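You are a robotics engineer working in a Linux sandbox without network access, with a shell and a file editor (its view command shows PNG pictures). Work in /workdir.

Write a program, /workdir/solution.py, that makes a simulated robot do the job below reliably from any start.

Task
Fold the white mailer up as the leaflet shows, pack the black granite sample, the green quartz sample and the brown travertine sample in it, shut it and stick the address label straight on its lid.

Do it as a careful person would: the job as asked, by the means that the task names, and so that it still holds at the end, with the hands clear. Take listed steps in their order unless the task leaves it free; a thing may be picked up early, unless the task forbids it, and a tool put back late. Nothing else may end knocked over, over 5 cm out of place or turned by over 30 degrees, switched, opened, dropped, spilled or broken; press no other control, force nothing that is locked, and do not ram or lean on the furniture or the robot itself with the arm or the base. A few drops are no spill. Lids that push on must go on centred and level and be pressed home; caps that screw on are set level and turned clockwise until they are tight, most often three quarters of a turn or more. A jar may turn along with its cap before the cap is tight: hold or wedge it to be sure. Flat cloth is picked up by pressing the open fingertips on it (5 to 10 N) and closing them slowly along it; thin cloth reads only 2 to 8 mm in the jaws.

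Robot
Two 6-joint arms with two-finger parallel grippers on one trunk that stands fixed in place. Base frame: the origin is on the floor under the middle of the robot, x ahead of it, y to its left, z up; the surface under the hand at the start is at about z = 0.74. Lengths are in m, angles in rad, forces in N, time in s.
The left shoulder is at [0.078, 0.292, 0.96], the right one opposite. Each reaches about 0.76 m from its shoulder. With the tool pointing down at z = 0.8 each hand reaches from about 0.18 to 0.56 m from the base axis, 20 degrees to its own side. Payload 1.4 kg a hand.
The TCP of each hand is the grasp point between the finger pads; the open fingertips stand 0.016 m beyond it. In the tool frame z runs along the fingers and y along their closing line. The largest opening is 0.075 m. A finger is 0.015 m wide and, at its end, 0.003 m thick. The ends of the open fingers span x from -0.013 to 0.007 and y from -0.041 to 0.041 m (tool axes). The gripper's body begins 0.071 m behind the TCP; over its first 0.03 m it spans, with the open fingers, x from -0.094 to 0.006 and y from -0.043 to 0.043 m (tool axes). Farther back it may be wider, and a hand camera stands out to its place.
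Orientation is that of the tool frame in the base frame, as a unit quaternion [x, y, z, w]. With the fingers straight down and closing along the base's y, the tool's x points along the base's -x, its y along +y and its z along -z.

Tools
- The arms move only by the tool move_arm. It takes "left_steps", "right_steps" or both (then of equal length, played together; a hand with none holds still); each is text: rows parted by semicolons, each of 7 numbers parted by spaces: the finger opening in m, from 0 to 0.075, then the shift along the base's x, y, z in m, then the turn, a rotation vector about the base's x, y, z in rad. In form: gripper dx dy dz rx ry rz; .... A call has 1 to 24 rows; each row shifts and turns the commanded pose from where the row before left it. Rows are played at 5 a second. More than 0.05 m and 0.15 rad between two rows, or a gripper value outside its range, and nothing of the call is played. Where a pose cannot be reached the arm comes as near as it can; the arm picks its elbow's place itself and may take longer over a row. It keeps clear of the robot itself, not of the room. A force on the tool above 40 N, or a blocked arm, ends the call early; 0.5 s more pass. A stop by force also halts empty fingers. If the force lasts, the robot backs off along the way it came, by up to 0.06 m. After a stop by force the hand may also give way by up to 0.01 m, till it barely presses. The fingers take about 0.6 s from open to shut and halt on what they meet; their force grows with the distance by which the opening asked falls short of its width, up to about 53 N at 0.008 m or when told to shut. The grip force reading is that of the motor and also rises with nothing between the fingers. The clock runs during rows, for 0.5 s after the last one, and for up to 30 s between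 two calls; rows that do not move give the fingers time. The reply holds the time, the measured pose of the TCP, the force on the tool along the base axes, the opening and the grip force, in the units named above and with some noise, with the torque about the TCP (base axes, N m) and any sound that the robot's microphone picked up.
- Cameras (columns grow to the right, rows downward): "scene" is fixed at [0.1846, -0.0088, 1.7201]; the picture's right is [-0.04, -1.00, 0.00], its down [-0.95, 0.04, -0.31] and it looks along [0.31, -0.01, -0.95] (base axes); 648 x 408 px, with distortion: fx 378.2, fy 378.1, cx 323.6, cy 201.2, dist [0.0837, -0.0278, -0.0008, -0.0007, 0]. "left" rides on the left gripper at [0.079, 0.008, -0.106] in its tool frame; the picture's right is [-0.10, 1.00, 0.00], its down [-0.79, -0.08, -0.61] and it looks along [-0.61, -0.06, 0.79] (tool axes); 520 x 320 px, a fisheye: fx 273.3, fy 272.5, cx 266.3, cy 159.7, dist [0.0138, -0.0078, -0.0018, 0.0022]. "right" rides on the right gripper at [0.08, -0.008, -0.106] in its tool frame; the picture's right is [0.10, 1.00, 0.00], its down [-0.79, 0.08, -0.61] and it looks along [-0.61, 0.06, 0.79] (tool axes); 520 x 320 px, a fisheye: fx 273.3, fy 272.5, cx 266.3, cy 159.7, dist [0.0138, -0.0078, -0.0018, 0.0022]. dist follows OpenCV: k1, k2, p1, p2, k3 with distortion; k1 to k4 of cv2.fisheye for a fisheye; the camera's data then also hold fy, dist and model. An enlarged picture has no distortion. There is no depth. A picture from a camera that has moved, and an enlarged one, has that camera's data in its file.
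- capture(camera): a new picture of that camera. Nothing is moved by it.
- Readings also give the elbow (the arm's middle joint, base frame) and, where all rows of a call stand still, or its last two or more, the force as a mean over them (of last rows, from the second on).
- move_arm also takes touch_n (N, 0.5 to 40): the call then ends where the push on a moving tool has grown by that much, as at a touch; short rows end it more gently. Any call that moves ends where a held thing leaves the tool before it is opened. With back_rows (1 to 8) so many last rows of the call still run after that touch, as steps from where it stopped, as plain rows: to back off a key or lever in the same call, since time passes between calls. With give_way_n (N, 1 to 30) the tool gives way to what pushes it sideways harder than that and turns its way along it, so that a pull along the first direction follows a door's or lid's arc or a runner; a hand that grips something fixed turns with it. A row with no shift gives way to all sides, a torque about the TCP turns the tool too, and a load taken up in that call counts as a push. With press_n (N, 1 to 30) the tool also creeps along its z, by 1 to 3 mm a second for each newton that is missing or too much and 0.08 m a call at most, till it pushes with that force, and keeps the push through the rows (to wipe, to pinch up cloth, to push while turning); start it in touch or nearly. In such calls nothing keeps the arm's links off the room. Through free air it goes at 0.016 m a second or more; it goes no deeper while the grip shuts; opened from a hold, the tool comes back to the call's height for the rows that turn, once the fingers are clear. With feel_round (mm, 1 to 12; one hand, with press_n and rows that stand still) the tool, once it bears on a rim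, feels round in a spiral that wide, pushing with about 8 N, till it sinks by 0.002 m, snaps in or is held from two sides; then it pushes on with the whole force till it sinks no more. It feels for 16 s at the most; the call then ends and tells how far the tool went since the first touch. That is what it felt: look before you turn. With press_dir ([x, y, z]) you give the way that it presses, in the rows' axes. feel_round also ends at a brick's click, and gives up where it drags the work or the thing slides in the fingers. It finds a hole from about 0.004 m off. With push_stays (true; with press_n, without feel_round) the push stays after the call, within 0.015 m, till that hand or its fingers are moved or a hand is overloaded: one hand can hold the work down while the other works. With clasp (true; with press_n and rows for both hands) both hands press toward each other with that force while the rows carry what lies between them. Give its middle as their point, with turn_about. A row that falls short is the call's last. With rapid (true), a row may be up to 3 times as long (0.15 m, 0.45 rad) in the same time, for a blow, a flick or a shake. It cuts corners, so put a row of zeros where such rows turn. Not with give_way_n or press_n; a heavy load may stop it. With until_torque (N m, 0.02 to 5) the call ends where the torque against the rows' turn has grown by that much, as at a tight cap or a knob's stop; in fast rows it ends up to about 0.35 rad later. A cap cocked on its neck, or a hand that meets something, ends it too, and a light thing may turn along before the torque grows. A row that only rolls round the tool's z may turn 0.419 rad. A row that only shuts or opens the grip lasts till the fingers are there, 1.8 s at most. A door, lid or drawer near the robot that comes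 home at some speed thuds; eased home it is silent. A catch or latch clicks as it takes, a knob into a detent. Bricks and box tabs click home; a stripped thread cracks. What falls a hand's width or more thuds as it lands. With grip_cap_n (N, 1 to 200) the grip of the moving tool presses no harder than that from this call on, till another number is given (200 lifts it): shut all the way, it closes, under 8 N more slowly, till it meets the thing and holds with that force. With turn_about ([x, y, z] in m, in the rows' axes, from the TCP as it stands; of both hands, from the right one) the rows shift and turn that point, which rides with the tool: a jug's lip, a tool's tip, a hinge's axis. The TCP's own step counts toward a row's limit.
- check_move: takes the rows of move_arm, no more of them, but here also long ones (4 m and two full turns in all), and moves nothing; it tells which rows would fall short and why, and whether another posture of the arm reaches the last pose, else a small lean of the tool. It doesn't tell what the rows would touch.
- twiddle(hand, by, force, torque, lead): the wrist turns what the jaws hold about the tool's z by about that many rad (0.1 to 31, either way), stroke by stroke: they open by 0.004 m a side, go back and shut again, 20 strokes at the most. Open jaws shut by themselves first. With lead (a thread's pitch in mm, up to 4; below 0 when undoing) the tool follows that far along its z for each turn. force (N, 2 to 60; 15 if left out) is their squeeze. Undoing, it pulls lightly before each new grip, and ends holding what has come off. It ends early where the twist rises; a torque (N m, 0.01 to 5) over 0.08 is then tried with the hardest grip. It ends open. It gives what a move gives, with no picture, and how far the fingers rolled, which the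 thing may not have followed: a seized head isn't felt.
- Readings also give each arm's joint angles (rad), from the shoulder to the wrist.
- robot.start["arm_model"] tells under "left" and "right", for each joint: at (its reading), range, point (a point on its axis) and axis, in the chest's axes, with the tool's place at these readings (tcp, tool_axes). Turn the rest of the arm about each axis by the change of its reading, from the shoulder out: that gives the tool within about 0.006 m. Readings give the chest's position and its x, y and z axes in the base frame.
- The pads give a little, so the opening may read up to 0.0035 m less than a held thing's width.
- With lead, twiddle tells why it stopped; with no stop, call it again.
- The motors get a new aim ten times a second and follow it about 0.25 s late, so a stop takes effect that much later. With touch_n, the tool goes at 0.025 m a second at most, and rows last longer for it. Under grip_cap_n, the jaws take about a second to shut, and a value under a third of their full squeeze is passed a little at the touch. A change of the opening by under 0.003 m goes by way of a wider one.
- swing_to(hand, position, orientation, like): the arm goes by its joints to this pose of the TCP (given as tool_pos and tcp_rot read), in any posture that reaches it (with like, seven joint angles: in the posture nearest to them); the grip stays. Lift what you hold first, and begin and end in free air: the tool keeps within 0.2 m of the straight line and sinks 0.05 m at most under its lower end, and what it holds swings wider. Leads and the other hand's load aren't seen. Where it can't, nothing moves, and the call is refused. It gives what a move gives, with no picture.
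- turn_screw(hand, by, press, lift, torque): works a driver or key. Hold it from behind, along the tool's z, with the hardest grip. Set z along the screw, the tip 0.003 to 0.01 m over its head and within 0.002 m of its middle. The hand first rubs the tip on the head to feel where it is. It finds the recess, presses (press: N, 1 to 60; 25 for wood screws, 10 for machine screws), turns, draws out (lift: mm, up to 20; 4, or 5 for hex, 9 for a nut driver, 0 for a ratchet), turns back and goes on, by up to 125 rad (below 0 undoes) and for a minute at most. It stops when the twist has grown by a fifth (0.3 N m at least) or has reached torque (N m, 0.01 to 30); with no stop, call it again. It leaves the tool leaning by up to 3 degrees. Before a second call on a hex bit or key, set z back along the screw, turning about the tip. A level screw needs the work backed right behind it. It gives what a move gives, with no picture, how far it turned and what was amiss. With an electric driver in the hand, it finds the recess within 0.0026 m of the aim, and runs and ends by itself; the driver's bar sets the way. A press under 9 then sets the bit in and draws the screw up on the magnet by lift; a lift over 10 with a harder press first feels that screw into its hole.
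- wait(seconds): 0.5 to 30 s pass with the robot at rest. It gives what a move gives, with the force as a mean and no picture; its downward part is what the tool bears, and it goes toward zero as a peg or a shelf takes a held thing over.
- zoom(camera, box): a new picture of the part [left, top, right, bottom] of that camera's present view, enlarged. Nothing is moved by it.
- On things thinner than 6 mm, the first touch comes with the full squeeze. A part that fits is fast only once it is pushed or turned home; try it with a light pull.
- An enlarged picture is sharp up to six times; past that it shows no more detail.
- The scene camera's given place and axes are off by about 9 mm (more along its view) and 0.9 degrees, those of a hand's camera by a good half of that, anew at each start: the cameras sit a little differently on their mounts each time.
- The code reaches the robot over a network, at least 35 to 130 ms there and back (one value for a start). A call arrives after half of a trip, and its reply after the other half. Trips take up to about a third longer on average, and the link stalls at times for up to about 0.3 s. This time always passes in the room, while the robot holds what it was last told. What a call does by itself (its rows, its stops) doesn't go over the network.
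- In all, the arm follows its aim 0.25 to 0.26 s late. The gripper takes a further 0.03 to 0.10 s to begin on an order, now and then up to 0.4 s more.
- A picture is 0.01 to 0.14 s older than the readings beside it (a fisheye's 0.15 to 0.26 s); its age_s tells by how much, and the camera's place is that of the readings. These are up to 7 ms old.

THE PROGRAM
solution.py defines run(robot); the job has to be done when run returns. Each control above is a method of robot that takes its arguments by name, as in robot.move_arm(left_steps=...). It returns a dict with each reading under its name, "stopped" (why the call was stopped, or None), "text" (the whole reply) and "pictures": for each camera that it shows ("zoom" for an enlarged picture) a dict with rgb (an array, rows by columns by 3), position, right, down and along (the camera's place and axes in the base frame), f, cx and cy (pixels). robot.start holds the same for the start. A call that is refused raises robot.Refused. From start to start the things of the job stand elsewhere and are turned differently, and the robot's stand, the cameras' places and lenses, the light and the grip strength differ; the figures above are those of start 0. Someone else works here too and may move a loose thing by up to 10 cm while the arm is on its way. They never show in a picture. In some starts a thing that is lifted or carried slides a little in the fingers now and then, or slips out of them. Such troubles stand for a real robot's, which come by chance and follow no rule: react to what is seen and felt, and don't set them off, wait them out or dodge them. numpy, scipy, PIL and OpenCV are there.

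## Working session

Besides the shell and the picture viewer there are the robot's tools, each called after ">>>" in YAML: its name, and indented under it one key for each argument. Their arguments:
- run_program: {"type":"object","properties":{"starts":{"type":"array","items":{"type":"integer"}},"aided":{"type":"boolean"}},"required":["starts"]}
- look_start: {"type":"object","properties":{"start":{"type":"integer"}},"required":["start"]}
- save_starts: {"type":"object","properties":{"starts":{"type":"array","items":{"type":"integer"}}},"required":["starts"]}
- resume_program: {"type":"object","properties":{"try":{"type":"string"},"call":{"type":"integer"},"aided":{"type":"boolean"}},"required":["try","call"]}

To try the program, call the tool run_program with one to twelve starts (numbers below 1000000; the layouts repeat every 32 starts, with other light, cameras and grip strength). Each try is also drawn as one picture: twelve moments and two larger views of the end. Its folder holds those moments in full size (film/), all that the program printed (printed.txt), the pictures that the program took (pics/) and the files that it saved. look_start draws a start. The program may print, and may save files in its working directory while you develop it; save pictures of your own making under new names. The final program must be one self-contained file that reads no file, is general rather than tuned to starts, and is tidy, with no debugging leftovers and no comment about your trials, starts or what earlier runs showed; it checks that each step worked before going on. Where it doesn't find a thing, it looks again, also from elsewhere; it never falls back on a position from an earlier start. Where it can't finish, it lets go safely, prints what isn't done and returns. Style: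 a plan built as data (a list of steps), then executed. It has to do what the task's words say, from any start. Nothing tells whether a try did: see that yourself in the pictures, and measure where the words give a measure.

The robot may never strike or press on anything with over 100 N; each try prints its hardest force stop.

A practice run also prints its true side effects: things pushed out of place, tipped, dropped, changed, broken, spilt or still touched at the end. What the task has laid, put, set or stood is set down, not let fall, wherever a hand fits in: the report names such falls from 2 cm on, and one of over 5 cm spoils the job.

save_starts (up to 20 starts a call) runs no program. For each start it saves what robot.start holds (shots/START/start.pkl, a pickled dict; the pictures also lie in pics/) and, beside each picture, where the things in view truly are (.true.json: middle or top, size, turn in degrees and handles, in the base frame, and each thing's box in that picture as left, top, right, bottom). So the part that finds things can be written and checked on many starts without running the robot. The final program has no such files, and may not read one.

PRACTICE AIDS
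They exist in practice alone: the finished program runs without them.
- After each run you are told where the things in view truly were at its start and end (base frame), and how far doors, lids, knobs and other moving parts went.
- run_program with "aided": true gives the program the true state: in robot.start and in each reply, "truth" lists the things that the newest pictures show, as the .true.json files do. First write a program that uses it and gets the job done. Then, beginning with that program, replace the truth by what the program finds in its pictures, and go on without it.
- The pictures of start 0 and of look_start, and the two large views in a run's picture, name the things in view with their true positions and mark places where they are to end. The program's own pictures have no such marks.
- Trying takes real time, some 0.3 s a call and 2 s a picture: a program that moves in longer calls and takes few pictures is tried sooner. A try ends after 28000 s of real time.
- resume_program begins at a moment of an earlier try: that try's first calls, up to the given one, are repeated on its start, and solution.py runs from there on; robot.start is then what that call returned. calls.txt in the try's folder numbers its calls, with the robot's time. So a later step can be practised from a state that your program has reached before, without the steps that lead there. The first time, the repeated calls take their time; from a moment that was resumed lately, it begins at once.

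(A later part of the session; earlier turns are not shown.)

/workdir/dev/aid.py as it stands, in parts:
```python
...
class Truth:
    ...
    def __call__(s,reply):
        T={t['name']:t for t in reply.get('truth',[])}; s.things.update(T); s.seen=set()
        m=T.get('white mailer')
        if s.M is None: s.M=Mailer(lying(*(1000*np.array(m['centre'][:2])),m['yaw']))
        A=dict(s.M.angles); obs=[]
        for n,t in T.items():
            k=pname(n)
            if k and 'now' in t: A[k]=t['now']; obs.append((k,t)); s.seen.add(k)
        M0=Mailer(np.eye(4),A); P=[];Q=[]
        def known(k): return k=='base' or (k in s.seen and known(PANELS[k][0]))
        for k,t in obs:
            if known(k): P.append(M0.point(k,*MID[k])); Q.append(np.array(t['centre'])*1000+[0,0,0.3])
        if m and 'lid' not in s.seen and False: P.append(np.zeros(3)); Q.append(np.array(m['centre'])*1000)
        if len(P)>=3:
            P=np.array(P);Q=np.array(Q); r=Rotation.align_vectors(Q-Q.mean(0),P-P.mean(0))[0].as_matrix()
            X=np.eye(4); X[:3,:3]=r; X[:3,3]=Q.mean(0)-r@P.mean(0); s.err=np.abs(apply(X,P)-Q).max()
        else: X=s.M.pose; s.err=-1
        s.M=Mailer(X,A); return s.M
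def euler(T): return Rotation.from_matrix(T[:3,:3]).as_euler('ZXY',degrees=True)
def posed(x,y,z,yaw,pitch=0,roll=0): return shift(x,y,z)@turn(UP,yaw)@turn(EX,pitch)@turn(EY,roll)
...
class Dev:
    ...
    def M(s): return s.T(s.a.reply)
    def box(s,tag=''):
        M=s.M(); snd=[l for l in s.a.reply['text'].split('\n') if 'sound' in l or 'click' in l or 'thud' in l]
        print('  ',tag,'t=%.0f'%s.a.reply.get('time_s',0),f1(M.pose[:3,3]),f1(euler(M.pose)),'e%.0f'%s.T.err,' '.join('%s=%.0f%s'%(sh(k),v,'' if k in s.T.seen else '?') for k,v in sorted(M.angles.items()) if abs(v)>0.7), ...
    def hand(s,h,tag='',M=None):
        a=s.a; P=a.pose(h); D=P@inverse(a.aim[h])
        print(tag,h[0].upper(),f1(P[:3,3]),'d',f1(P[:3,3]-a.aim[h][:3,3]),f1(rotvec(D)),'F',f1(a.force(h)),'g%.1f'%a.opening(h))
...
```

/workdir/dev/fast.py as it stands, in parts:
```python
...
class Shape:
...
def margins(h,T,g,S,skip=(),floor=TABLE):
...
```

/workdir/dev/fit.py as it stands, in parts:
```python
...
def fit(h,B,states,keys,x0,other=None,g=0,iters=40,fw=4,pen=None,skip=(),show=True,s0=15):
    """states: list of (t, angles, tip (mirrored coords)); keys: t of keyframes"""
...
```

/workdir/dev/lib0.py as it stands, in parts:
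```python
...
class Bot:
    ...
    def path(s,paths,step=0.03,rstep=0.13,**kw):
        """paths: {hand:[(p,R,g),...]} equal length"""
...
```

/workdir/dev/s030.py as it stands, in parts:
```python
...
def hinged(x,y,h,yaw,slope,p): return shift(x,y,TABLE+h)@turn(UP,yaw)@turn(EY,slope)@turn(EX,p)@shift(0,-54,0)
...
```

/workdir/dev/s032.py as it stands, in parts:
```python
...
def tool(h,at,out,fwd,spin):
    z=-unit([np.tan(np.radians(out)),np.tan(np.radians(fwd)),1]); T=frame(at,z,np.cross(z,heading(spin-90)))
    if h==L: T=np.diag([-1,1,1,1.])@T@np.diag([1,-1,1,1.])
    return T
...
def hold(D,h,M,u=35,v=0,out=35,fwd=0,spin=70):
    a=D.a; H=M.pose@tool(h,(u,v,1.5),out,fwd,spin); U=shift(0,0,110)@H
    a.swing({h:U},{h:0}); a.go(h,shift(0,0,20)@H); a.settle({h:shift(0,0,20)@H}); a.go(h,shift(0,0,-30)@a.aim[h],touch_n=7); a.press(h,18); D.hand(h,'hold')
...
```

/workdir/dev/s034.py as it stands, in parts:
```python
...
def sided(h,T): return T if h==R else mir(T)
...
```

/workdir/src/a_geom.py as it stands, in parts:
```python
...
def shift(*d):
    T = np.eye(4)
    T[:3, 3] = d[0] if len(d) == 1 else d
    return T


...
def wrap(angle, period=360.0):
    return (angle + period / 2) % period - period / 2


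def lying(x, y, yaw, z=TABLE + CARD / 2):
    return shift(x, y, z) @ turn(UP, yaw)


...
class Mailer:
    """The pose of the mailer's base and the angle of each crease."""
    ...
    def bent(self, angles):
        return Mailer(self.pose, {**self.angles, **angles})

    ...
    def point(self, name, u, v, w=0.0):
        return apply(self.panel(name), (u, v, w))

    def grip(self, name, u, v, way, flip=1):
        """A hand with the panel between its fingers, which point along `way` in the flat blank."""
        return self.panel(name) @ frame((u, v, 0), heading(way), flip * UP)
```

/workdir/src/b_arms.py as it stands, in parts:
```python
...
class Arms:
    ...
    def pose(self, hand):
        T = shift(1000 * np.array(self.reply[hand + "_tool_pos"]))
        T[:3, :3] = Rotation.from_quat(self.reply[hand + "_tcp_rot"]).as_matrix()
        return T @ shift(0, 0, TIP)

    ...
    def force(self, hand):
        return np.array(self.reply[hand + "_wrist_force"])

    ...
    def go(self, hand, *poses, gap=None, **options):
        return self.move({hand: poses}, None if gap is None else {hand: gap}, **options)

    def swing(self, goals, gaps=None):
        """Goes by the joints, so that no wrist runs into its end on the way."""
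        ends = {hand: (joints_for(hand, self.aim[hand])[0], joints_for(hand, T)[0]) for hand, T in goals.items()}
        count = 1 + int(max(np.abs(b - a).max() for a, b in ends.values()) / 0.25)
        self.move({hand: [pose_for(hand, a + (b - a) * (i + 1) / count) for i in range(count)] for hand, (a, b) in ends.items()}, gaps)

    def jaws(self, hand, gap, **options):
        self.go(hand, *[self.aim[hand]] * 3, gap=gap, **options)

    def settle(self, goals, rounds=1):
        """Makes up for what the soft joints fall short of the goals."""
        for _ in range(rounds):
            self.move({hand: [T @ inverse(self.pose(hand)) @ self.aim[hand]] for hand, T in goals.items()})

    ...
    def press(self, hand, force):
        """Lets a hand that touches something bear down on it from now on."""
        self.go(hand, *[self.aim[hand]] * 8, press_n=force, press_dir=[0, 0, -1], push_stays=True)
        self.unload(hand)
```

```bash
cd /workdir; R=$(ls -d runs/* | tail -1); cat $R/log.txt | cut -c1-200 | head -70
```

```text
    t=156 (389 -57 742) (-89 0 -0) e1 back=60 front=77 LBE=-2 LFE=-1
hold L (385 91 744) d (0 0 0) (0 -0 -0) F (-3 4 20) g0.0
at wall R (498 -153 794) d (16 -12 16) (-0 -4 -1) F (-3 -4 11) g0.0
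    t=171 (388 -58 742) (-89 -0 -0) e0 back=60 front=77? LBE=-2 LFE=-1 LT=1 RW=1
   back(61, 76) t=173 (388 -58 742) (-89 -0 -0) e1 back=73 front=77? LBE=-2 LFE=-1 LT=1 RBE=2 RT=1 RW=1
 R (466 -149 800) d (2 -1 -1) (0 -1 0) F (1 -0 -1) g0.0
   back(100,) t=174 (383 -59 742) (-91 0 0) e1 back=89 front=77? LBE=-2 LFE=-1 LT=1 lid=-1 RBE=1 RT=1? RW=1
 R (440 -130 804) d (2 -1 -0) (1 -1 -0) F (5 -1 -2) g0.0
   back(115, 128) t=176 (364 -64 742) (-98 -0 -0) e1 back=89 front=77? LBE=-2 LFE=-1 LT=1 lid=-2 RBE=1 RT=1? RW=1
 R (415 -120 792) d (6 -0 -1) (0 -2 -0) F (6 -1 -2) g0.0
   back138 t=178 (357 -64 742) (-100 0 0) e1 back=88 front=77? LBE=-2 LFE=-1 LT=1 lid=-2 RBE=1 RT=1? RW=1
 R (407 -119 786) d (6 0 -1) (0 -2 0) F (4 0 -1) g0.0
   back146 t=179 (353 -65 742) (-102 -0 0) e1 back=88 front=77? LBE=-2 LFE=-1 LT=1 lid=-2 RBE=1 RT=1? RW=1
 R (402 -118 779) d (7 -0 -2) (0 -2 -0) F (4 -0 -2) g0.0
   back154 t=180 (353 -65 742) (-102 -0 0) e1 back=91 front=77? LBE=-2 LFE=-1 LT=1 lid=-3 RBE=1 RT=1?
 R (399 -119 775) d (9 -1 1) (1 -2 0) F (3 -4 4) g0.0
   back162 t=182 (352 -65 742) (-102 0 0) e1 back=96 front=77? LBE=-1 LFE=-1 LT=1 lid=-11 RBE=1 RT=1? RW=-2
 R (395 -117 772) d (9 0 6) (1 -1 -1) F (7 -6 11) g0.0
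   back170 t=183 (352 -65 743) (-102 -0 1) e1 back=105 front=77? LBE=-1 LFE=-1 LO=-3 LT=2 lid=-19 RBE=1 RO=1 RT=1? RW=-10
 R (391 -115 769) d (7 2 11) (2 -0 -1) F (4 -6 14) g0.0
   held t=183 (352 -65 743) (-102 -0 1) e1 back=105 front=77? LBE=-1 LFE=-1 LO=-3 LT=2 lid=-19 RBE=1 RO=1 RT=1? RW=-10
   rest t=197 (351 -64 741) (-103 21 0) e0 back=105? flap=1 front=77? LBE=-1 LFE=-1 LT=2 LW=-8 lid=-8 RBE=1 RO=1? RT=1?
TROUBLE a pose is out of reach
left_joint angles: [0.447, 0.634, 0.0, 1.962, 0.311, 1.091, -0.85]
right_joint angles: [1.222, 0.099, 0.0, 2.412, 0.176, 2.234, 0.609]
right hand out of reach, approached as far as the arm can: row 1 (row 1: the arm would meet the robot's body; short by 0.013 m and 0.0 rad)
 L (384 84 744) d (-2 -7 -0) (-2 1 -1) F (-3 3 18) g0.0
 R (252 -42 835) d (0 0 0) (0 0 -0) F (0 -1 2) g0.0
   end t=202 (314 -49 742) (-116 -0 -0) e1 back=105? front=76 LBE=-2 LFE=-1 LT=2 LW=-8? lid=18 RBE=1? RO=1? RT=1?
  File "solution.py", line 7, in run
    wall(D,'back',61); wall(D,'front',74); D.r.capture(camera='scene')
                       ~~~~^^^^^^^^^^^^^^
  File "/workdir/dev/s040.py", line 10, in wall
    a.swing({R:shift(0,0,30)@U},{R:0}); a.go(R,U,S); a.settle({R:S}); D.hand(R,'at wall'); D.box()
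                                        ~~~~^^^^^^^
```

```bash
cd /workdir
cat > /tmp/f2.py <<'E'
import sys; sys.path.insert(0,'/workdir/dev')
from fit import *
def ev(x,y,yaw,p,c,way=0,v=0):
    B=hinged(x,y,2,yaw,0,p); A={'back':-p,'left outer':c,'left top':c,'left inner':c}; S=Shape(B,A); G=S.grip('left inner',-194,v,way,-1)
    m,b=margins(L,G,2,S,('left inner',)); return m,b
for way,v in ((0,0),(20,-15),(-20,0)):
  for x,y,yaw in ((400,-63,-94),(400,-63,-105),(340,-63,-105),(340,-63,-120),(400,0,-105),(450,-63,-105),(340,-120,-110)):
    for p,c in ((-135,-8),(-155,-10)):
        m,b=ev(x,y,yaw,p,c,way,v); print(way,(x,y,yaw,p,c),f1(b[-1]),' '.join('%s %.0f'%kv for kv in m.items()))
E
python /tmp/f2.py
```

```text
0 (400, -63, -94, -135, -8) (-0 51 136 -45 -68 -173) joint -55 floor -18 chest 112 body 27 fing 29
0 (400, -63, -94, -155, -10) (-3 42 129 -14 -61 -177) joint -59 floor 9 chest 150 body 27 fing 29
0 (400, -63, -105, -135, -8) (-0 55 109 7 -73 -142) joint -24 floor -18 chest 201 body 27 fing 29
0 (400, -63, -105, -155, -10) (-3 51 103 23 -63 -155) joint -37 floor 9 chest 213 body 27 fing 29
0 (340, -63, -105, -135, -8) (-0 50 126 -5 -73 -142) joint -24 floor -18 chest 141 body 27 fing 29
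0 (340, -63, -105, -155, -10) (-3 44 121 12 -63 -156) joint -38 floor 9 chest 153 body 27 fing 29
0 (340, -63, -120, -135, -8) (-3 67 82 59 -71 -103) joint 9 floor -18 chest 208 body 27 fing 29
0 (340, -63, -120, -155, -10) (-6 61 83 56 -61 -129) joint -11 floor 9 chest 216 body 27 fing 29
0 (400, 0, -105, -135, -8) (9 61 95 45 -72 -110) joint 8 floor -18 chest 201 body 27 fing 29
0 (400, 0, -105, -155, -10) (7 55 95 45 -62 -135) joint -17 floor 9 chest 213 body 27 fing 29
0 (450, -63, -105, -135, -8) (-0 61 93 16 -73 -142) joint -24 floor -18 chest 251 body 27 fing 29
0 (450, -63, -105, -155, -10) (-2 59 86 33 -63 -154) joint -36 floor 9 chest 263 body 27 fing 29
0 (340, -120, -110, -135, -8) (-10 52 121 -18 -72 -158) joint -40 floor -18 chest 164 body 27 fing 29
0 (340, -120, -110, -155, -10) (-13 47 113 7 -62 -165) joint -47 floor 9 chest 174 body 27 fing 29
20 (400, -63, -94, -135, -8) (-0 45 111 27 -59 -135) joint -17 floor 21 chest 179 body 18 fing 24
20 (400, -63, -94, -155, -10) (-2 50 95 48 -54 -147) joint -29 floor 40 chest 204 body 18 fing 24
20 (400, -63, -105, -135, -8) (-2 59 81 58 -57 -117) joint 1 floor 21 chest 231 body 18 fing 24
20 (400, -63, -105, -155, -10) (-4 67 62 76 -51 -132) joint -14 floor 40 chest 253 body 18 fing 24
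20 (340, -63, -105, -135, -8) (-2 49 102 47 -57 -118) joint 0 floor 21 chest 171 body 18 fing 24
20 (340, -63, -105, -155, -10) (-5 54 88 62 -51 -133) joint -15 floor 40 chest 193 body 18 fing 24
20 (340, -63, -120, -135, -8) (-6 71 59 83 -53 -100) joint 5 floor 21 chest 241 body 18 fing 24
20 (340, -63, -120, -155, -10) (-9 81 33 100 -46 -119) joint -12 floor 40 chest 258 body 18 fing 24
20 (400, 0, -105, -135, -8) (7 63 74 73 -54 -104) joint 14 floor 21 chest 231 body 18 fing 24
20 (400, 0, -105, -155, -10) (4 70 57 86 -47 -122) joint -4 floor 40 chest 253 body 18 fing 24
20 (450, -63, -105, -135, -8) (-2 71 57 71 -57 -117) joint 1 floor 21 chest 281 body 18 fing 24
20 (450, -63, -105, -155, -10) (-4 90 14 101 -51 -132) joint -14 floor 40 chest 303 body 18 fing 24
20 (340, -120, -110, -135, -8) (-11 53 92 46 -59 -125) joint -7 floor 21 chest 195 body 18 fing 24
20 (340, -120, -110, -155, -10) (-13 60 75 65 -53 -139) joint -21 floor 40 chest 215 body 18 fing 24
-20 (400, -63, -94, -135, -8) (-5 79 135 -121 -58 142) joint -33 floor -42 chest 49 body 13 fing 27
-20 (400, -63, -94, -155, -10) (-7 57 144 -84 -52 147) joint -29 floor -16 chest 63 body 13 fing 27
-20 (400, -63, -105, -135, -8) (-3 75 122 -102 -71 145) joint -27 floor -42 chest 115 body 13 fing 27
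-20 (400, -63, -105, -155, -10) (-5 55 129 -55 -63 161) joint -43 floor -16 chest 135 body 13 fing 27
-20 (340, -63, -105, -135, -8) (-3 78 134 -117 -71 144) joint -29 floor -42 chest 55 body 13 fing 27
-20 (340, -63, -105, -155, -10) (-6 54 143 -70 -62 159) joint -41 floor -16 chest 74 body 13 fing 27
-20 (340, -63, -120, -135, -8) (-4 72 117 -80 -85 158) joint -40 floor -42 chest 148 body 13 fing 27
-20 (340, -63, -120, -155, -10) (-6 54 116 -15 -72 -171) joint -53 floor -16 chest 188 body 13 fing 27
-20 (400, 0, -105, -135, -8) (8 73 123 -94 -82 152) joint -34 floor -42 chest 117 body 13 fing 27
-20 (400, 0, -105, -155, -10) (6 52 126 -30 -70 -179) joint -61 floor -16 chest 153 body 13 fing 27
-20 (450, -63, -105, -135, -8) (-2 76 111 -91 -72 145) joint -27 floor -42 chest 165 body 13 fing 27
-20 (450, -63, -105, -155, -10) (-4 57 116 -44 -64 161) joint -43 floor -16 chest 185 body 13 fing 27
-20 (340, -120, -110, -135, -8) (-14 76 126 -109 -65 143) joint -25 floor -42 chest 87 body 13 fing 27
-20 (340, -120, -110, -155, -10) (-15 55 134 -67 -58 154) joint -36 floor -16 chest 101 body 13 fing 27
```

```bash
cd /workdir
cat > /tmp/f1.py <<'E'
import sys; sys.path.insert(0,'/workdir/dev')
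from fit import *
B=posed(388,-59,741.5,-89); H=B@tool(R,(146,0,1.5),28,0,70)
def st(n,j,th,A,u,r=120,w=-12,t=None): A={**A,n:th}; return (t or th,A,Mailer(np.eye(4),A).point(n,u,j*r,w))
print(margins(R,H,0,Shape(B,{'back':60,'front':150}),('right outer',))[0])
fit(L,B,[st('front',-1,t,{'back':62},-35) for t in (45,60,75,90,110,130,150)],(45,90,150),[(30,-20,30),(20,-25,20),(10,-15,0)],(H,0),iters=60)
E
python /tmp/f1.py
```

```text
{'joint': np.float64(52.193875304825), 'floor': np.float64(54.1506533193492), 'chest': np.float64(179.05899749914795), 'body': np.float64(23.619815944383788), 'fing': np.float64(4.610052951010607)}
score 11.0 [[6, -37, 86], [42, -47, 65], [42, -43, 33]]
   45 joint 46 floor 68 chest 18 body 56 fing 19 other 77
   60 joint 47 floor 75 chest 26 body 51 fing 30 other 65
   75 joint 51 floor 80 chest 36 body 48 fing 32 other 36
   90 joint 50 floor 71 chest 33 body 41 fing 33 other 37
   110 joint 52 floor 61 chest 40 body 39 fing 33 other 38
   130 joint 54 floor 51 chest 60 body 30 fing 32 other 36
   150 joint 56 floor 36 chest 67 body 37 fing 29 other 27
```

```bash
cd /workdir; cat > dev/s042.py <<'E'
import sys; sys.path.insert(0,'/workdir/dev')
from s034 import *
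def wall(D,h,w0,force=20,wait=8):
    a=D.a; M=D.M(); n='front'; keys=(45,90,150); ori=((-35,10,-37,80),(-35,30,-40,65),(-35,25,-25,40))
    def P(ang,w=-5):
        u,*o=[np.interp(ang,keys,c) for c in zip(*ori)]
        return M.pose@tool(h,Mailer(np.eye(4),{n:ang}).point(n,u,-119,w),*o)
    S=P(w0,-20); U=shift(0,0,60)@S
    a.swing({h:U},{h:0}); a.go(h,S); D.hand(h,'at wall'); D.box()
    for angs in ((w0,w0+15),(105,),(115,128)):
        a.go(h,*[P(x) for x in angs],step=12); D.box(n+str(angs)); D.hand(h)
    for x in (138,146,152,158,164,170):
        a.go(h,P(x),step=4); D.box(n+str(x)); D.hand(h)
        if a.force(h)[2]>force: break
    D.r.wait(seconds=wait); D.box('held')
    a.go(h,*[P(x) for x in (135,115,95,80)],step=15); a.go(h,P(75,-20)); a.go(h,shift(0,0,60)@a.aim[h]); D.box('rest')
E
cat > solution.py <<'E'
import sys; sys.path.insert(0,'/workdir/dev')
from s042 import *
@guarded
def run(D):
    a=D.a; D.T.M=Mailer(posed(388,-59,741.5,-89),{'front':74,'back':61}); a.gap[L]=0; M=D.M(); D.box()
    a.go(L,shift(0,0,100)@a.aim[L]); hold(D,R,M,150,20,25,0,70); a.press(R,26)
    wall(D,L,74); D.r.capture(camera='scene')
E
```

```text
(no output)
```

>>> resume_program:
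  try: "032_start12"
  call: 61
  aided: true

```text
start 12: the program ran to its end; ended at 196 s after 20 calls; force stops 0; side effects: sample box right side is still touched; sample box right roll is still touched; picture: runs/042_start12/film.png
truly, at the start (base frame, m): white mailer middle [0.388, -0.075, 0.741], turned -77.0 degrees; black granite sample middle [0.343, 0.238, 0.748], turned 100.0 degrees; white mailer inside top [0.392, -0.074, 0.743], turned -77.0 degrees; green quartz sample middle [0.49, 0.26, 0.748], turned -29.0 degrees; brown travertine sample middle [0.6, 0.201, 0.748], turned 55.0 degrees; address label middle [0.621, -0.328, 0.8], turned -96.0 degrees; white mailer front wall middle [0.299, -0.095, 0.741], turned to -0.0 degrees (shut 90.0, open 0.0); white mailer left inner wall middle [0.342, 0.122, 0.741], turned to 0.0 degrees (shut 90.0, open 0.0); white mailer left wall top middle [0.351, 0.083, 0.741], turned to 0.0 degrees (shut 90.0, open 0.0); white mailer right front ear middle [0.323, -0.197, 0.741], turned to -0.0 degrees (shut 90.0, open 0.0); white mailer left front ear middle [0.277, 0.006, 0.741], turned to -0.0 degrees (shut 90.0, open 0.0); white mailer left outer wall middle [0.361, 0.043, 0.741], turned to -0.0 degrees (shut 90.0, open 0.0); white mailer right outer wall middle [0.415, -0.193, 0.741], turned to -0.0 degrees (shut 90.0, open 0.0); white mailer left back ear middle [0.452, 0.047, 0.741], turned to 0.0 degrees (shut 90.0, open 0.0); white mailer back wall middle [0.477, -0.054, 0.741], turned to -0.0 degrees (shut 90.0, open 0.0); white mailer right wall top middle [0.424, -0.233, 0.741], turned to 0.0 degrees (shut 90.0, open 0.0)
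truly, at the end (base frame, m): white mailer middle [0.389, -0.057, 0.742], turned -89.0 degrees; black granite sample middle [0.343, 0.238, 0.748], turned 100.0 degrees; white mailer inside top [0.393, -0.057, 0.743], turned -89.0 degrees; green quartz sample middle [0.49, 0.26, 0.748], turned -29.0 degrees; brown travertine sample middle [0.6, 0.201, 0.748], turned 55.0 degrees; address label middle [0.621, -0.328, 0.8], turned -96.0 degrees; white mailer right wall top middle [0.391, -0.219, 0.741], turned to 1.5 degrees (shut 90.0, open 0.0); white mailer right outer wall middle [0.39, -0.178, 0.741], turned to -0.1 degrees (shut 90.0, open 0.0); white mailer right inner wall middle [0.392, -0.259, 0.743], turned to 0.9 degrees (shut 90.0, open 0.0); white mailer right back ear middle [0.462, -0.16, 0.773], turned to 0.4 degrees (shut 90.0, open 0.0); white mailer front wall middle [0.335, -0.058, 0.779], turned to 89.8 degrees (shut 90.0, open 0.0); white mailer right front ear middle [0.329, -0.161, 0.778], turned to -17.9 degrees (shut 90.0, open 0.0); white mailer right lid wing middle [0.506, -0.155, 0.852], turned to 1.2 degrees (shut 90.0, open 0.0); white mailer left front ear middle [0.326, 0.045, 0.778], turned to -17.9 degrees (shut 90.0, open 0.0); white mailer back wall middle [0.461, -0.056, 0.774], turned to 60.4 degrees (shut 90.0, open 0.0); white mailer left outer wall middle [0.387, 0.064, 0.742], turned to 0.0 degrees (shut 90.0, open 0.0)
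truly, parts that move: white mailer front wall turns from 90 (shut) to 0 (open) degrees: -0 at the start, -0 to 151.4 on the way, 89.8 at the end; white mailer left inner wall turns from 90 (shut) to 0 (open) degrees: 0 at the start, 0 to 0.7 on the way, 0.7 at the end; white mailer left wall top turns from 90 (shut) to 0 (open) degrees: 0 at the start, 0 to 0.6 on the way, 0.6 at the end; white mailer right front ear turns from 90 (shut) to 0 (open) degrees: -0 at the start, -38.6 to -0 on the way, -17.9 at the end; white mailer left front ear turns from 90 (shut) to 0 (open) degrees: -0 at the start, -38.6 to -0 on the way, -17.9 at the end; white mailer left outer wall turns from 90 (shut) to 0 (open) degrees: -0 at the start, -0 to -0 on the way, 0 at the end; white mailer right outer wall turns from 90 (shut) to 0 (open) degrees: -0 at the start, -0.1 to 0.1 on the way, -0.1 at the end; white mailer left back ear turns from 90 (shut) to 0 (open) degrees: 0 at the start, -1.5 to 0 on the way, -1.5 at the end
```

```bash
cd /workdir; R=$(ls -d runs/* | tail -1); cat $R/log.txt | cut -c1-200 | head -70
```

```text
    t=156 (389 -57 742) (-89 0 -0) e1 back=60 front=77 LBE=-2 LFE=-1
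hold R (409 -206 742) d (0 0 0) (-0 0 -0) F (0 -2 19) g0.0
at wall L (298 -95 787) d (0 -1 -12) (1 -1 0) F (0 -0 2) g0.0
    t=173 (389 -57 742) (-89 -0 0) e0 back=60 front=77 LBE=-2? LFE=-1 RI=1 RT=2 RW=1
   front(74, 89) t=174 (388 -57 742) (-89 -0 0) e0 back=60 front=88 LBE=-2? LFE=-1 RI=1 RT=2 RW=1
 L (328 -93 793) d (-1 0 -14) (1 -1 -0) F (0 -4 -2) g0.0
   front(105,) t=176 (388 -57 742) (-89 0 0) e0 back=60 front=107 LBE=-2? LFE=-1 RI=1 RT=2 RW=1
 L (345 -94 792) d (-2 -1 -14) (1 -1 -0) F (-2 2 1) g0.0
   front(115, 128) t=178 (388 -57 742) (-89 -0 0) e0 back=60 front=133 LBE=-2? LFE=-1 RI=1 RT=2 RW=1
 L (366 -94 781) d (-5 -1 -15) (1 0 -1) F (-5 4 2) g0.0
   front138 t=180 (389 -57 742) (-89 -0 0) e0 back=60 front=140 LBE=-2? LFE=-5 RFE=-6 RI=1 RT=2 RW=1
 L (371 -93 777) d (-9 -1 -12) (2 1 -1) F (-8 4 7) g0.0
   front146 t=181 (389 -57 742) (-89 0 0) e1 back=60 front=144 LBE=-2? LFE=-13 RFE=-13 RI=1 RT=2 RW=1
 L (374 -92 773) d (-12 -0 -9) (2 2 -2) F (-8 4 14) g0.0
   front152 t=182 (389 -57 742) (-89 0 -0) e1 back=60 front=147 LBE=-2? LFE=-20 RFE=-20 RI=1 RT=2 RW=1
 L (375 -92 770) d (-15 0 -7) (2 3 -2) F (-8 5 21) g0.0
   held t=182 (389 -57 742) (-89 0 -0) e1 back=60 front=147 LBE=-2? LFE=-20 RFE=-20 RI=1 RT=2 RW=1
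   rest t=196 (389 -57 742) (-89 -0 0) e1 back=60 front=90 LBE=-2? LFE=-18 RFE=-18 RI=1 RT=2 RW=1
```

```bash
cd /workdir
tail -2 runs/042_start12/calls.txt
cat >> dev/s042.py <<'E'
def ear(D,h,end,e0=0,peak=145,wait=8):
    a=D.a; M=D.M(); n='%s %s ear'%(h,end); j=-1 if end=='front' else 1; w0=M.angles[end]
    def P(ang,w=-5,r=120):
        wall=np.interp(ang,(0,20,60,100),(w0,min(w0+12,93),min(w0+12,93),w0))
        m=Mailer(np.eye(4),M.angles).bent({n:ang,end:wall}); p0,p1=(m.point(n,SIDE[h]*r,j*x,w)*[SIDE[h],1,1] for x in (57,100))
        tip=p0+(p1-p0)*max((14-p0[2])/(p1[2]-p0[2]),0.2)
        return M.pose@tool(h,tip,*[np.interp(ang,(0,75,150),c) for c in zip(*EAR[end])])
    S=P(e0,-16); U=shift(0,0,30)@S@shift(0,0,-70); a.swing({h:U},{h:0}); a.go(h,shift(0,0,20)@S); a.settle({h:shift(0,0,20)@S}); off=shift((a.aim[h]-shift(0,0,20)@S)[:3,3]); D.hand(h,'at ear')
    a.go(h,off@S)
    for angs in ((e0,20),(40,),(60,80),(100,120),(peak,)):
        a.go(h,*[off@P(x) for x in angs],step=12); D.box(n+str(angs))
    D.r.wait(seconds=wait)
    a.go(h,*[off@P(x) for x in (115,90,65,50)],step=15); a.go(h,shift(0,0,30)@off@P(45,-12)@shift(0,0,-70)); D.box('rest')
E
cat > /tmp/f1.py <<'E'
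import sys; sys.path.insert(0,'/workdir/dev')
from fit import *
B=posed(388,-59,741.5,-89)
def st(th): A={'back':th,'front':88,'left back ear':88,'left front ear':80}; return (th,A,Mailer(np.eye(4),A).point('left back ear',-112,78,0)*[-1,1,1])
for s in (st(60),st(92)): print(s[2])
for o in ((0,-20,0),(0,-30,0),(0,-40,0),(0,-10,180),(0,0,180)):
  for th in (55,75,92):
    t,A,tip=st(th); m,b=margins(L,B@tool(L,tip,*o),4,Shape(B,A),('left back ear','left front ear')); print(o,th,f1(b[-1]),' '.join('%s %.0f'%kv for kv in m.items()))
E
python /tmp/f1.py
cat > solution.py <<'E'
import sys; sys.path.insert(0,'/workdir/dev')
from s042 import *
@guarded
def run(D):
    a=D.a; D.T.M=Mailer(posed(389,-57,741.5,-89),{'front':90,'back':61}); a.gap[L]=0; a.gap[R]=0; M=D.M(); D.box()
    ear(D,L,'front',-18); ear(D,L,'back'); D.r.capture(camera='scene')
E
```

```text
80 196.3 s move_arm
81 196.4 s capture
[81.1168 38.3041 36.7749]
[81.1168 21.2014 22.8693]
(0, -20, 0) 55 (-39 43 88 33 13 -38) joint 48 floor 103 chest 117 body 27 fing 27
(0, -20, 0) 75 (-40 42 92 31 13 -39) joint 53 floor 97 chest 104 body -1 fing -1
(0, -20, 0) 92 (-40 42 94 29 13 -40) joint 57 floor 88 chest 96 body -19 fing -7
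(0, -30, 0) 55 (-41 38 100 19 20 -38) joint 60 floor 92 chest 101 body 28 fing 27
(0, -30, 0) 75 (-43 37 103 17 20 -39) joint 60 floor 85 chest 89 body 11 fing 9
(0, -30, 0) 92 (-43 37 105 15 20 -40) joint 60 floor 77 chest 81 body -9 fing -6
(0, -40, 0) 55 (-44 35 110 5 27 -38) joint 53 floor 66 chest 91 body 23 fing 27
(0, -40, 0) 75 (-46 34 113 3 28 -39) joint 52 floor 59 chest 78 body 13 fing 23
(0, -40, 0) 92 (-47 35 114 1 28 -40) joint 52 floor 50 chest 70 body -0 fing -0
(0, -10, 180) 55 (-44 39 99 35 7 136) joint -18 floor 92 chest 142 body 17 fing 13
(0, -10, 180) 75 (-45 38 102 33 7 135) joint -17 floor 86 chest 131 body -6 fing 2
(0, -10, 180) 92 (-46 38 104 31 7 134) joint -16 floor 77 chest 123 body -4 fing -6
(0, 0, 180) 55 (-41 44 87 49 0 138) joint -20 floor 110 chest 165 body 15 fing 21
(0, 0, 180) 75 (-42 43 91 47 0 137) joint -19 floor 103 chest 153 body -4 fing 19
(0, 0, 180) 92 (-42 42 93 44 0 137) joint -19 floor 94 chest 145 body -4 fing 7
```

>>> resume_program:
  try: "042_start12"
  call: 81
  aided: true

```text
start 12: the program ran to its end; ended at 247 s after 25 calls; force stops 0; side effects: sample box right side is still touched; sample box right roll is still touched; picture: runs/043_start12/film.png
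truly, at the start (base frame, m): white mailer middle [0.388, -0.075, 0.741], turned -77.0 degrees; black granite sample middle [0.343, 0.238, 0.748], turned 100.0 degrees; white mailer inside top [0.392, -0.074, 0.743], turned -77.0 degrees; green quartz sample middle [0.49, 0.26, 0.748], turned -29.0 degrees; brown travertine sample middle [0.6, 0.201, 0.748], turned 55.0 degrees; address label middle [0.621, -0.328, 0.8], turned -96.0 degrees; white mailer front wall middle [0.299, -0.095, 0.741], turned to -0.0 degrees (shut 90.0, open 0.0); white mailer left inner wall middle [0.342, 0.122, 0.741], turned to 0.0 degrees (shut 90.0, open 0.0); white mailer left wall top middle [0.351, 0.083, 0.741], turned to 0.0 degrees (shut 90.0, open 0.0); white mailer right front ear middle [0.323, -0.197, 0.741], turned to -0.0 degrees (shut 90.0, open 0.0); white mailer left front ear middle [0.277, 0.006, 0.741], turned to -0.0 degrees (shut 90.0, open 0.0); white mailer left outer wall middle [0.361, 0.043, 0.741], turned to -0.0 degrees (shut 90.0, open 0.0); white mailer right outer wall middle [0.415, -0.193, 0.741], turned to -0.0 degrees (shut 90.0, open 0.0); white mailer left back ear middle [0.452, 0.047, 0.741], turned to 0.0 degrees (shut 90.0, open 0.0); white mailer back wall middle [0.477, -0.054, 0.741], turned to -0.0 degrees (shut 90.0, open 0.0); white mailer right wall top middle [0.424, -0.233, 0.741], turned to 0.0 degrees (shut 90.0, open 0.0)
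truly, at the end (base frame, m): white mailer middle [0.389, -0.056, 0.742], turned -89.0 degrees; black granite sample middle [0.343, 0.238, 0.748], turned 100.0 degrees; white mailer inside top [0.393, -0.056, 0.743], turned -89.0 degrees; brown travertine sample middle [0.6, 0.201, 0.748], turned 55.0 degrees; address label middle [0.621, -0.328, 0.8], turned -96.0 degrees; white mailer right wall top middle [0.391, -0.218, 0.741], turned to 1.6 degrees (shut 90.0, open 0.0); white mailer right outer wall middle [0.39, -0.177, 0.741], turned to -0.1 degrees (shut 90.0, open 0.0); white mailer right inner wall middle [0.391, -0.258, 0.743], turned to 0.9 degrees (shut 90.0, open 0.0); white mailer right back ear middle [0.465, -0.159, 0.771], turned to 0.4 degrees (shut 90.0, open 0.0); white mailer right front ear middle [0.324, -0.16, 0.776], turned to -17.9 degrees (shut 90.0, open 0.0); white mailer left wall top middle [0.387, 0.106, 0.742], turned to 0.5 degrees (shut 90.0, open 0.0); white mailer left inner wall middle [0.387, 0.146, 0.742], turned to 0.6 degrees (shut 90.0, open 0.0); white mailer left front ear middle [0.352, 0.027, 0.781], turned to 80.7 degrees (shut 90.0, open 0.0); white mailer left outer wall middle [0.388, 0.065, 0.742], turned to 0.0 degrees (shut 90.0, open 0.0); white mailer left back ear middle [0.463, 0.049, 0.771], turned to -1.4 degrees (shut 90.0, open 0.0); white mailer left lid wing middle [0.514, 0.045, 0.846], turned to -1.0 degrees (shut 90.0, open 0.0)
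truly, parts that move: white mailer front wall turns from 90 (shut) to 0 (open) degrees: -0 at the start, -0 to 151.4 on the way, 83.1 at the end; white mailer left inner wall turns from 90 (shut) to 0 (open) degrees: 0 at the start, 0 to 0.7 on the way, 0.6 at the end; white mailer left wall top turns from 90 (shut) to 0 (open) degrees: 0 at the start, 0 to 0.6 on the way, 0.5 at the end; white mailer right front ear turns from 90 (shut) to 0 (open) degrees: -0 at the start, -38.6 to -0 on the way, -17.9 at the end; white mailer left front ear turns from 90 (shut) to 0 (open) degrees: -0 at the start, -38.6 to 136.6 on the way, 80.7 at the end; white mailer left outer wall turns from 90 (shut) to 0 (open) degrees: -0 at the start, -0 to -0 on the way, 0 at the end; white mailer right outer wall turns from 90 (shut) to 0 (open) degrees: -0 at the start, -0.1 to 0.1 on the way, -0.1 at the end; white mailer left back ear turns from 90 (shut) to 0 (open) degrees: 0 at the start, -3.8 to 0 on the way, -1.4 at the end
```

```bash
cd /workdir; R=$(ls -d runs/* | tail -1); cat $R/log.txt | cut -c1-200 | head -70; tail -1 $R/calls.txt
```

```text
    t=196 (389 -57 742) (-89 -0 0) e1 back=60 front=90 LFE=-18 RFE=-18 RI=1 RT=2 RW=1
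at ear L (306 54 776) d (2 0 3) (0 0 0) F (0 -0 1) g0.0
   left front ear(-18, 20) t=206 (389 -57 742) (-89 -13 0) e0 back=60? front=90? LBE=-1 LFE=16 RFE=-18 RI=1 RT=2 RW=1?
   left front ear(40,) t=207 (389 -57 742) (-89 2 0) e1 back=60? front=90? LBE=-1 LFE=30 RFE=-18 RI=1 RT=2 RW=1?
   left front ear(60, 80) t=208 (390 -57 742) (-89 7 0) e0 back=60? front=90? LBE=-1 LFE=71 RFE=-18 RI=1 RT=2 RW=1?
   left front ear(100, 120) t=210 (389 -57 742) (-89 -0 0) e0 back=60? front=87 LBE=-1 LFE=113 RFE=-18 RI=1 RT=2 RW=1?
   left front ear(145,) t=211 (390 -57 742) (-89 0 0) e0 back=60? front=83 LBE=-1 LFE=136 RFE=-18 RI=1 RT=2 RW=1?
   rest t=223 (389 -56 742) (-89 17 0) e1 back=60? front=83? LBE=-1? LFE=81 RFE=-18 RI=1 RT=2 RW=1
at ear L (461 64 798) d (1 1 2) (0 -0 0) F (0 1 2) g0.0
   left back ear(0, 20) t=229 (389 -56 742) (-89 2 0) e1 back=60? front=83? LBE=-2 LFE=81 RFE=-18 RI=1 RT=2 RW=1?
   left back ear(40,) t=230 (389 -56 742) (-89 2 0) e1 back=60? front=83? LBE=-2 LFE=81 RFE=-18 RI=1 RT=2 RW=1?
   left back ear(60, 80) t=232 (389 -56 742) (-89 2 0) e1 back=60? front=83? LBE=-2 LFE=81 RFE=-18 RI=1 RT=2 RW=1?
   left back ear(100, 120) t=233 (389 -56 742) (-89 -0 0) e1 back=55 front=83? LBE=-2 LFE=81 RFE=-18 RI=1 RT=2 RW=1?
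   left back ear(145,) t=234 (389 -56 742) (-89 0 0) e1 back=55 front=83 LBE=-2 LFE=91 RFE=-18 RI=1 RT=2 RW=1?
   rest t=247 (389 -56 742) (-89 2 0) e1 back=55? front=83? LBE=-1 LFE=81 RFE=-18 RI=1 RT=2 RW=1?
106 246.8 s capture
```

```bash
cd /workdir
python - <<'E'
s=open('dev/aid.py').read()
s=s.replace("        s.M=Mailer(X,A); return s.M","""        if m and m['centre'][2]<0.7435:
            fl=[t for k,t in obs if PANELS[k][0]=='base' and 'axis' in t]; yaw=m['yaw']
            X0=lying(*(1000*np.array(m['centre'][:2])),yaw)
            if len(P)>=3:
                a_=P[:,:2]-P[:,:2].mean(0); b_=Q[:,:2]-Q[:,:2].mean(0); y2=np.degrees(np.arctan2((a_[:,0]*b_[:,1]-a_[:,1]*b_[:,0]).sum(),(a_*b_).sum()))
                if abs(wrap(y2-yaw))<1: X0=lying(*(1000*np.array(m['centre'][:2])),y2)
            X=X0
        s.M=Mailer(X,A); return s.M""")
open('dev/aid.py','w').write(s)
E
cat > dev/s044.py <<'E'
import sys; sys.path.insert(0,'/workdir/dev')
from s042 import *
def hover(D,h,T,up=25,gap=None,high=100):
    a=D.a; a.swing({h:shift(0,0,high)@T},None if gap is None else {h:gap}); U=shift(0,0,up)@T; a.go(h,U); a.settle({h:U}); return shift((a.aim[h]-U)[:3,3])
def backup(D,h,w0):
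    a=D.a; M=D.M()
    def G(th,e=86): return M.pose@tool(h,Mailer(np.eye(4),{'back':th,'right back ear':e}).point('right back ear',113,82,0),0,-42+(92-th)*0.8,0)
    off=hover(D,h,G(w0),55,22); a.go(h,off@G(w0),step=12); a.jaws(h,0,grip_cap_n=30); D.box('gripped ear')
    for th in (w0+12,85,95,103):
        a.go(h,off@G(th,89),step=6); D.box('th %d'%th); D.hand(h)
def clamp(D,h,force=10):
    a=D.a; M=D.M(); H=M.pose@tool(h,(81,0,2),0,-36,0)
    off=hover(D,h,H,80,26,130); a.go(h,off@shift(0,0,15)@H,step=15); a.go(h,off@shift(0,0,12)@H,off@shift(0,0,12)@H,gap=9); D.box('around')
    a.go(h,off@shift(0,0,-20)@H,touch_n=7); a.jaws(h,0,grip_cap_n=force); a.jaws(h,0); a.press(h,16); D.box('clamped'); D.hand(h); print(a.reply[h+'_gripper_force'])
def frontup(D,h,w0):
    a=D.a; M=D.M()
    def P(ang,w=-5): return M.pose@tool(h,Mailer(np.eye(4),{'front':ang}).point('front',25,-116,w),40,-35,60)
    off=hover(D,h,P(w0,-20),25,0,70); a.go(h,off@P(w0,-20))
    for x in (85,92,100,108):
        a.go(h,off@P(x),step=6); D.box('front %d'%x); D.hand(h)
    a.go(h,off@P(70,-15)); a.go(h,shift(0,0,70)@a.aim[h]); D.box('front left')
def roll(D,h,v=-5):
    a=D.a; M=D.M()
    def Q(u,hh,lean,g=75): return M.pose@sided(h,tool(R,(u,v,hh),lean,-25,0)@shift(0,-g/2,0))
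    S=Q(190,92,30); a.swing({h:S@shift(0,-30,-70)},{h:75}); a.go(h,S@shift(0,-30,0),S); a.settle({h:S}); off=shift((a.aim[h]-S)[:3,3]); D.box('outside')
    for x in ((125,122,25),(88,132,20),(55,125,20),(33,106,20),(22,80,20)):
        a.go(h,off@Q(*x),step=12); D.box(str(x))
    for th,lean,g in ((200,12,75),(220,5,58),(235,0,44),(248,0,32),(258,0,22)):
        u,hh=80+57*np.cos(np.radians(th))-2,79+57*np.sin(np.radians(th))
        a.go(h,off@Q(u,hh,lean,g),gap=g,step=8,grip_cap_n=25); D.box('th %d'%th)
    for g in (14,10,5):
        a.go(h,*[off@Q(80-g/2,23,0,g)]*3,gap=g,step=8); D.box('g %d'%g); D.hand(h)
    a.go(h,*[off@Q(65,23,0,30)]*3,gap=30); D.box('open'); a.go(h,shift(0,0,100)@a.aim[h]); D.box('done'); D.r.capture(camera=h)
E
cat > solution.py <<'E'
import sys; sys.path.insert(0,'/workdir/dev')
from s044 import *
@guarded
def run(D):
    a=D.a; D.T.M=Mailer(posed(388,-61,741.5,-88.5),{'front':72,'back':61,'right front ear':76,'right back ear':78,'right outer':50}); a.gap[L]=0; a.gap[R]=60
    a.go(R,shift(0,0,40)@a.aim[R]); backup(D,R,61); a.go(L,shift(0,0,100)@a.aim[L]); D.box()
    ear(D,L,'front',0,135,5); D.r.capture(camera='scene')
E
```

```text
(no output)
```

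>>> resume_program:
  try: "034_start12"
  call: 100
  aided: true

```text
start 12: the program ran to its end; ended at 277 s after 24 calls; force stops 0; side effects: sample box right back ear is still touched; sample box does not stay where it was left; picture: runs/044_start12/film.png
truly, at the start (base frame, m): white mailer middle [0.388, -0.075, 0.741], turned -77.0 degrees; black granite sample middle [0.343, 0.238, 0.748], turned 100.0 degrees; white mailer inside top [0.392, -0.074, 0.743], turned -77.0 degrees; green quartz sample middle [0.49, 0.26, 0.748], turned -29.0 degrees; brown travertine sample middle [0.6, 0.201, 0.748], turned 55.0 degrees; address label middle [0.621, -0.328, 0.8], turned -96.0 degrees; white mailer front wall middle [0.299, -0.095, 0.741], turned to -0.0 degrees (shut 90.0, open 0.0); white mailer left inner wall middle [0.342, 0.122, 0.741], turned to 0.0 degrees (shut 90.0, open 0.0); white mailer left wall top middle [0.351, 0.083, 0.741], turned to 0.0 degrees (shut 90.0, open 0.0); white mailer right front ear middle [0.323, -0.197, 0.741], turned to -0.0 degrees (shut 90.0, open 0.0); white mailer left front ear middle [0.277, 0.006, 0.741], turned to -0.0 degrees (shut 90.0, open 0.0); white mailer left outer wall middle [0.361, 0.043, 0.741], turned to -0.0 degrees (shut 90.0, open 0.0); white mailer right outer wall middle [0.415, -0.193, 0.741], turned to -0.0 degrees (shut 90.0, open 0.0); white mailer left back ear middle [0.452, 0.047, 0.741], turned to 0.0 degrees (shut 90.0, open 0.0); white mailer back wall middle [0.477, -0.054, 0.741], turned to -0.0 degrees (shut 90.0, open 0.0); white mailer right wall top middle [0.424, -0.233, 0.741], turned to 0.0 degrees (shut 90.0, open 0.0)
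truly, at the end (base frame, m): white mailer middle [0.399, -0.068, 0.744], turned -95.0 degrees; black granite sample middle [0.343, 0.238, 0.748], turned 100.0 degrees; white mailer inside top [0.403, -0.068, 0.745], turned -95.0 degrees; brown travertine sample middle [0.6, 0.201, 0.748], turned 55.0 degrees; address label middle [0.621, -0.328, 0.8], turned -96.0 degrees; white mailer right outer wall middle [0.388, -0.178, 0.767], turned to 44.2 degrees (shut 90.0, open 0.0); white mailer right wall top middle [0.385, -0.208, 0.795], turned to 1.2 degrees (shut 90.0, open 0.0); white mailer right front ear middle [0.35, -0.15, 0.782], turned to 75.3 degrees (shut 90.0, open 0.0); white mailer back wall middle [0.464, -0.075, 0.779], turned to 71.4 degrees (shut 90.0, open 0.0); white mailer right inner wall middle [0.382, -0.236, 0.823], turned to 1.2 degrees (shut 90.0, open 0.0); white mailer left front ear middle [0.362, 0.031, 0.786], turned to 49.1 degrees (shut 90.0, open 0.0); white mailer right lid wing middle [0.485, -0.179, 0.86], turned to -0.6 degrees (shut 90.0, open 0.0); white mailer front wall middle [0.335, -0.062, 0.78], turned to 75.0 degrees (shut 90.0, open 0.0); white mailer left wall top middle [0.414, 0.094, 0.747], turned to 0.5 degrees (shut 90.0, open 0.0); white mailer left inner wall middle [0.418, 0.133, 0.749], turned to 0.6 degrees (shut 90.0, open 0.0); white mailer left outer wall middle [0.41, 0.053, 0.747], turned to -0.6 degrees (shut 90.0, open 0.0)
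truly, parts that move: white mailer front wall turns from 90 (shut) to 0 (open) degrees: -0 at the start, -0 to 78.3 on the way, 75 at the end; white mailer left inner wall turns from 90 (shut) to 0 (open) degrees: 0 at the start, 0 to 0.6 on the way, 0.6 at the end; white mailer left wall top turns from 90 (shut) to 0 (open) degrees: 0 at the start, 0 to 0.5 on the way, 0.5 at the end; white mailer right front ear turns from 90 (shut) to 0 (open) degrees: -0 at the start, -0 to 81.9 on the way, 75.3 at the end; white mailer left front ear turns from 90 (shut) to 0 (open) degrees: -0 at the start, -1.2 to 99 on the way, 49.1 at the end; white mailer left outer wall turns from 90 (shut) to 0 (open) degrees: -0 at the start, -0.6 to 0.1 on the way, -0.6 at the end; white mailer right outer wall turns from 90 (shut) to 0 (open) degrees: -0 at the start, -0 to 49.9 on the way, 44.2 at the end; white mailer left back ear turns from 90 (shut) to 0 (open) degrees: 0 at the start, -1.5 to 0 on the way, -1.5 at the end
```

```bash
cd /workdir; R=$(ls -d runs/* | tail -1); cat $R/log.txt | cut -c1-200 | head -70; tail -1 $R/calls.txt
```

```text
   gripped ear t=246 (389 -63 742) (-90 0 0) e1 back=62 front=72 LBE=-1 LFE=-1 lid=-1? RBE=90 RFE=76 RI=1 RO=49 RT=1
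   th 73 t=248 (389 -63 742) (-90 0 0) e1 back=70 front=72 LBE=-1 LFE=-1 lid=-1? RBE=90 RFE=76 RI=1 RO=49 RT=1
 R (423 -141 781) d (2 -1 4) (-0 -0 2) F (2 2 8) g2.7
   th 85 t=250 (389 -63 742) (-90 0 0) e1 back=70 front=72 LBE=-1 LFE=-1 lid=-1? RBE=90 RFE=76 RI=1 RO=49 RT=1
 R (424 -140 781) d (11 -0 9) (-1 -3 1) F (0 1 11) g2.7
   th 95 t=252 (389 -64 742) (-90 0 0) e1 back=70 front=72 LBE=-1 LFE=-1 lid=-1? RBE=90 RFE=76 RI=1 RO=49 RT=1
 R (425 -140 781) d (16 0 15) (-1 -4 0) F (-3 0 14) g2.7
   th 103 t=254 (389 -64 742) (-90 0 0) e1 back=71 front=72 LBE=-1 LFE=-1 lid=-1? RBE=90 RFE=76 RI=1 RO=49 RT=1
 R (424 -139 781) d (19 2 20) (-1 -5 0) F (1 -0 12) g2.7
    t=255 (398 -58 742) (-96 0 0) e1 back=71 front=72 LBE=-1 LFE=-1 lid=-1? RBE=86 RFE=76 RI=1 RO=49 RT=1
at ear L (336 69 775) d (1 4 -15) (1 2 -3) F (2 -0 -2) g0.0
   left front ear(0, 20) t=262 (404 -55 742) (-100 0 0) e1 back=71 front=72? LBE=-1? LFE=10 lid=-1? RBE=82 RFE=78 RI=1 RO=46 RT=1
   left front ear(40,) t=264 (404 -55 742) (-100 0 0) e1 back=71 front=72? LBE=-1? LFE=23 lid=-1? RBE=82 RFE=82 RI=1 RO=44 RT=1
   left front ear(60, 80) t=265 (403 -56 742) (-99 0 0) e1 back=71 front=72? LBE=-1 LFE=63 lid=-1? RBE=83 RFE=81 RI=1 RO=44 RT=1
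   left front ear(100, 120) t=267 (394 -61 747) (-93 0 4) e1 back=71 front=78 LBE=-1 LFE=99 lid=-1? RBE=90 RFE=76 RI=1 RO=44 RT=1
   left front ear(135,) t=268 (391 -70 748) (-90 0 5) e1 back=72 front=78? LBE=-1 LFE=49 lid=-1? RBE=95 RFE=76 RI=1 RO=44 RT=1
   rest t=277 (398 -68 744) (-95 -0 2) e0 back=71 front=75 LBE=-1? LFE=49 lid=-1? RBE=89 RFE=75 RI=1 RO=44 RT=1
124 276.8 s capture
```

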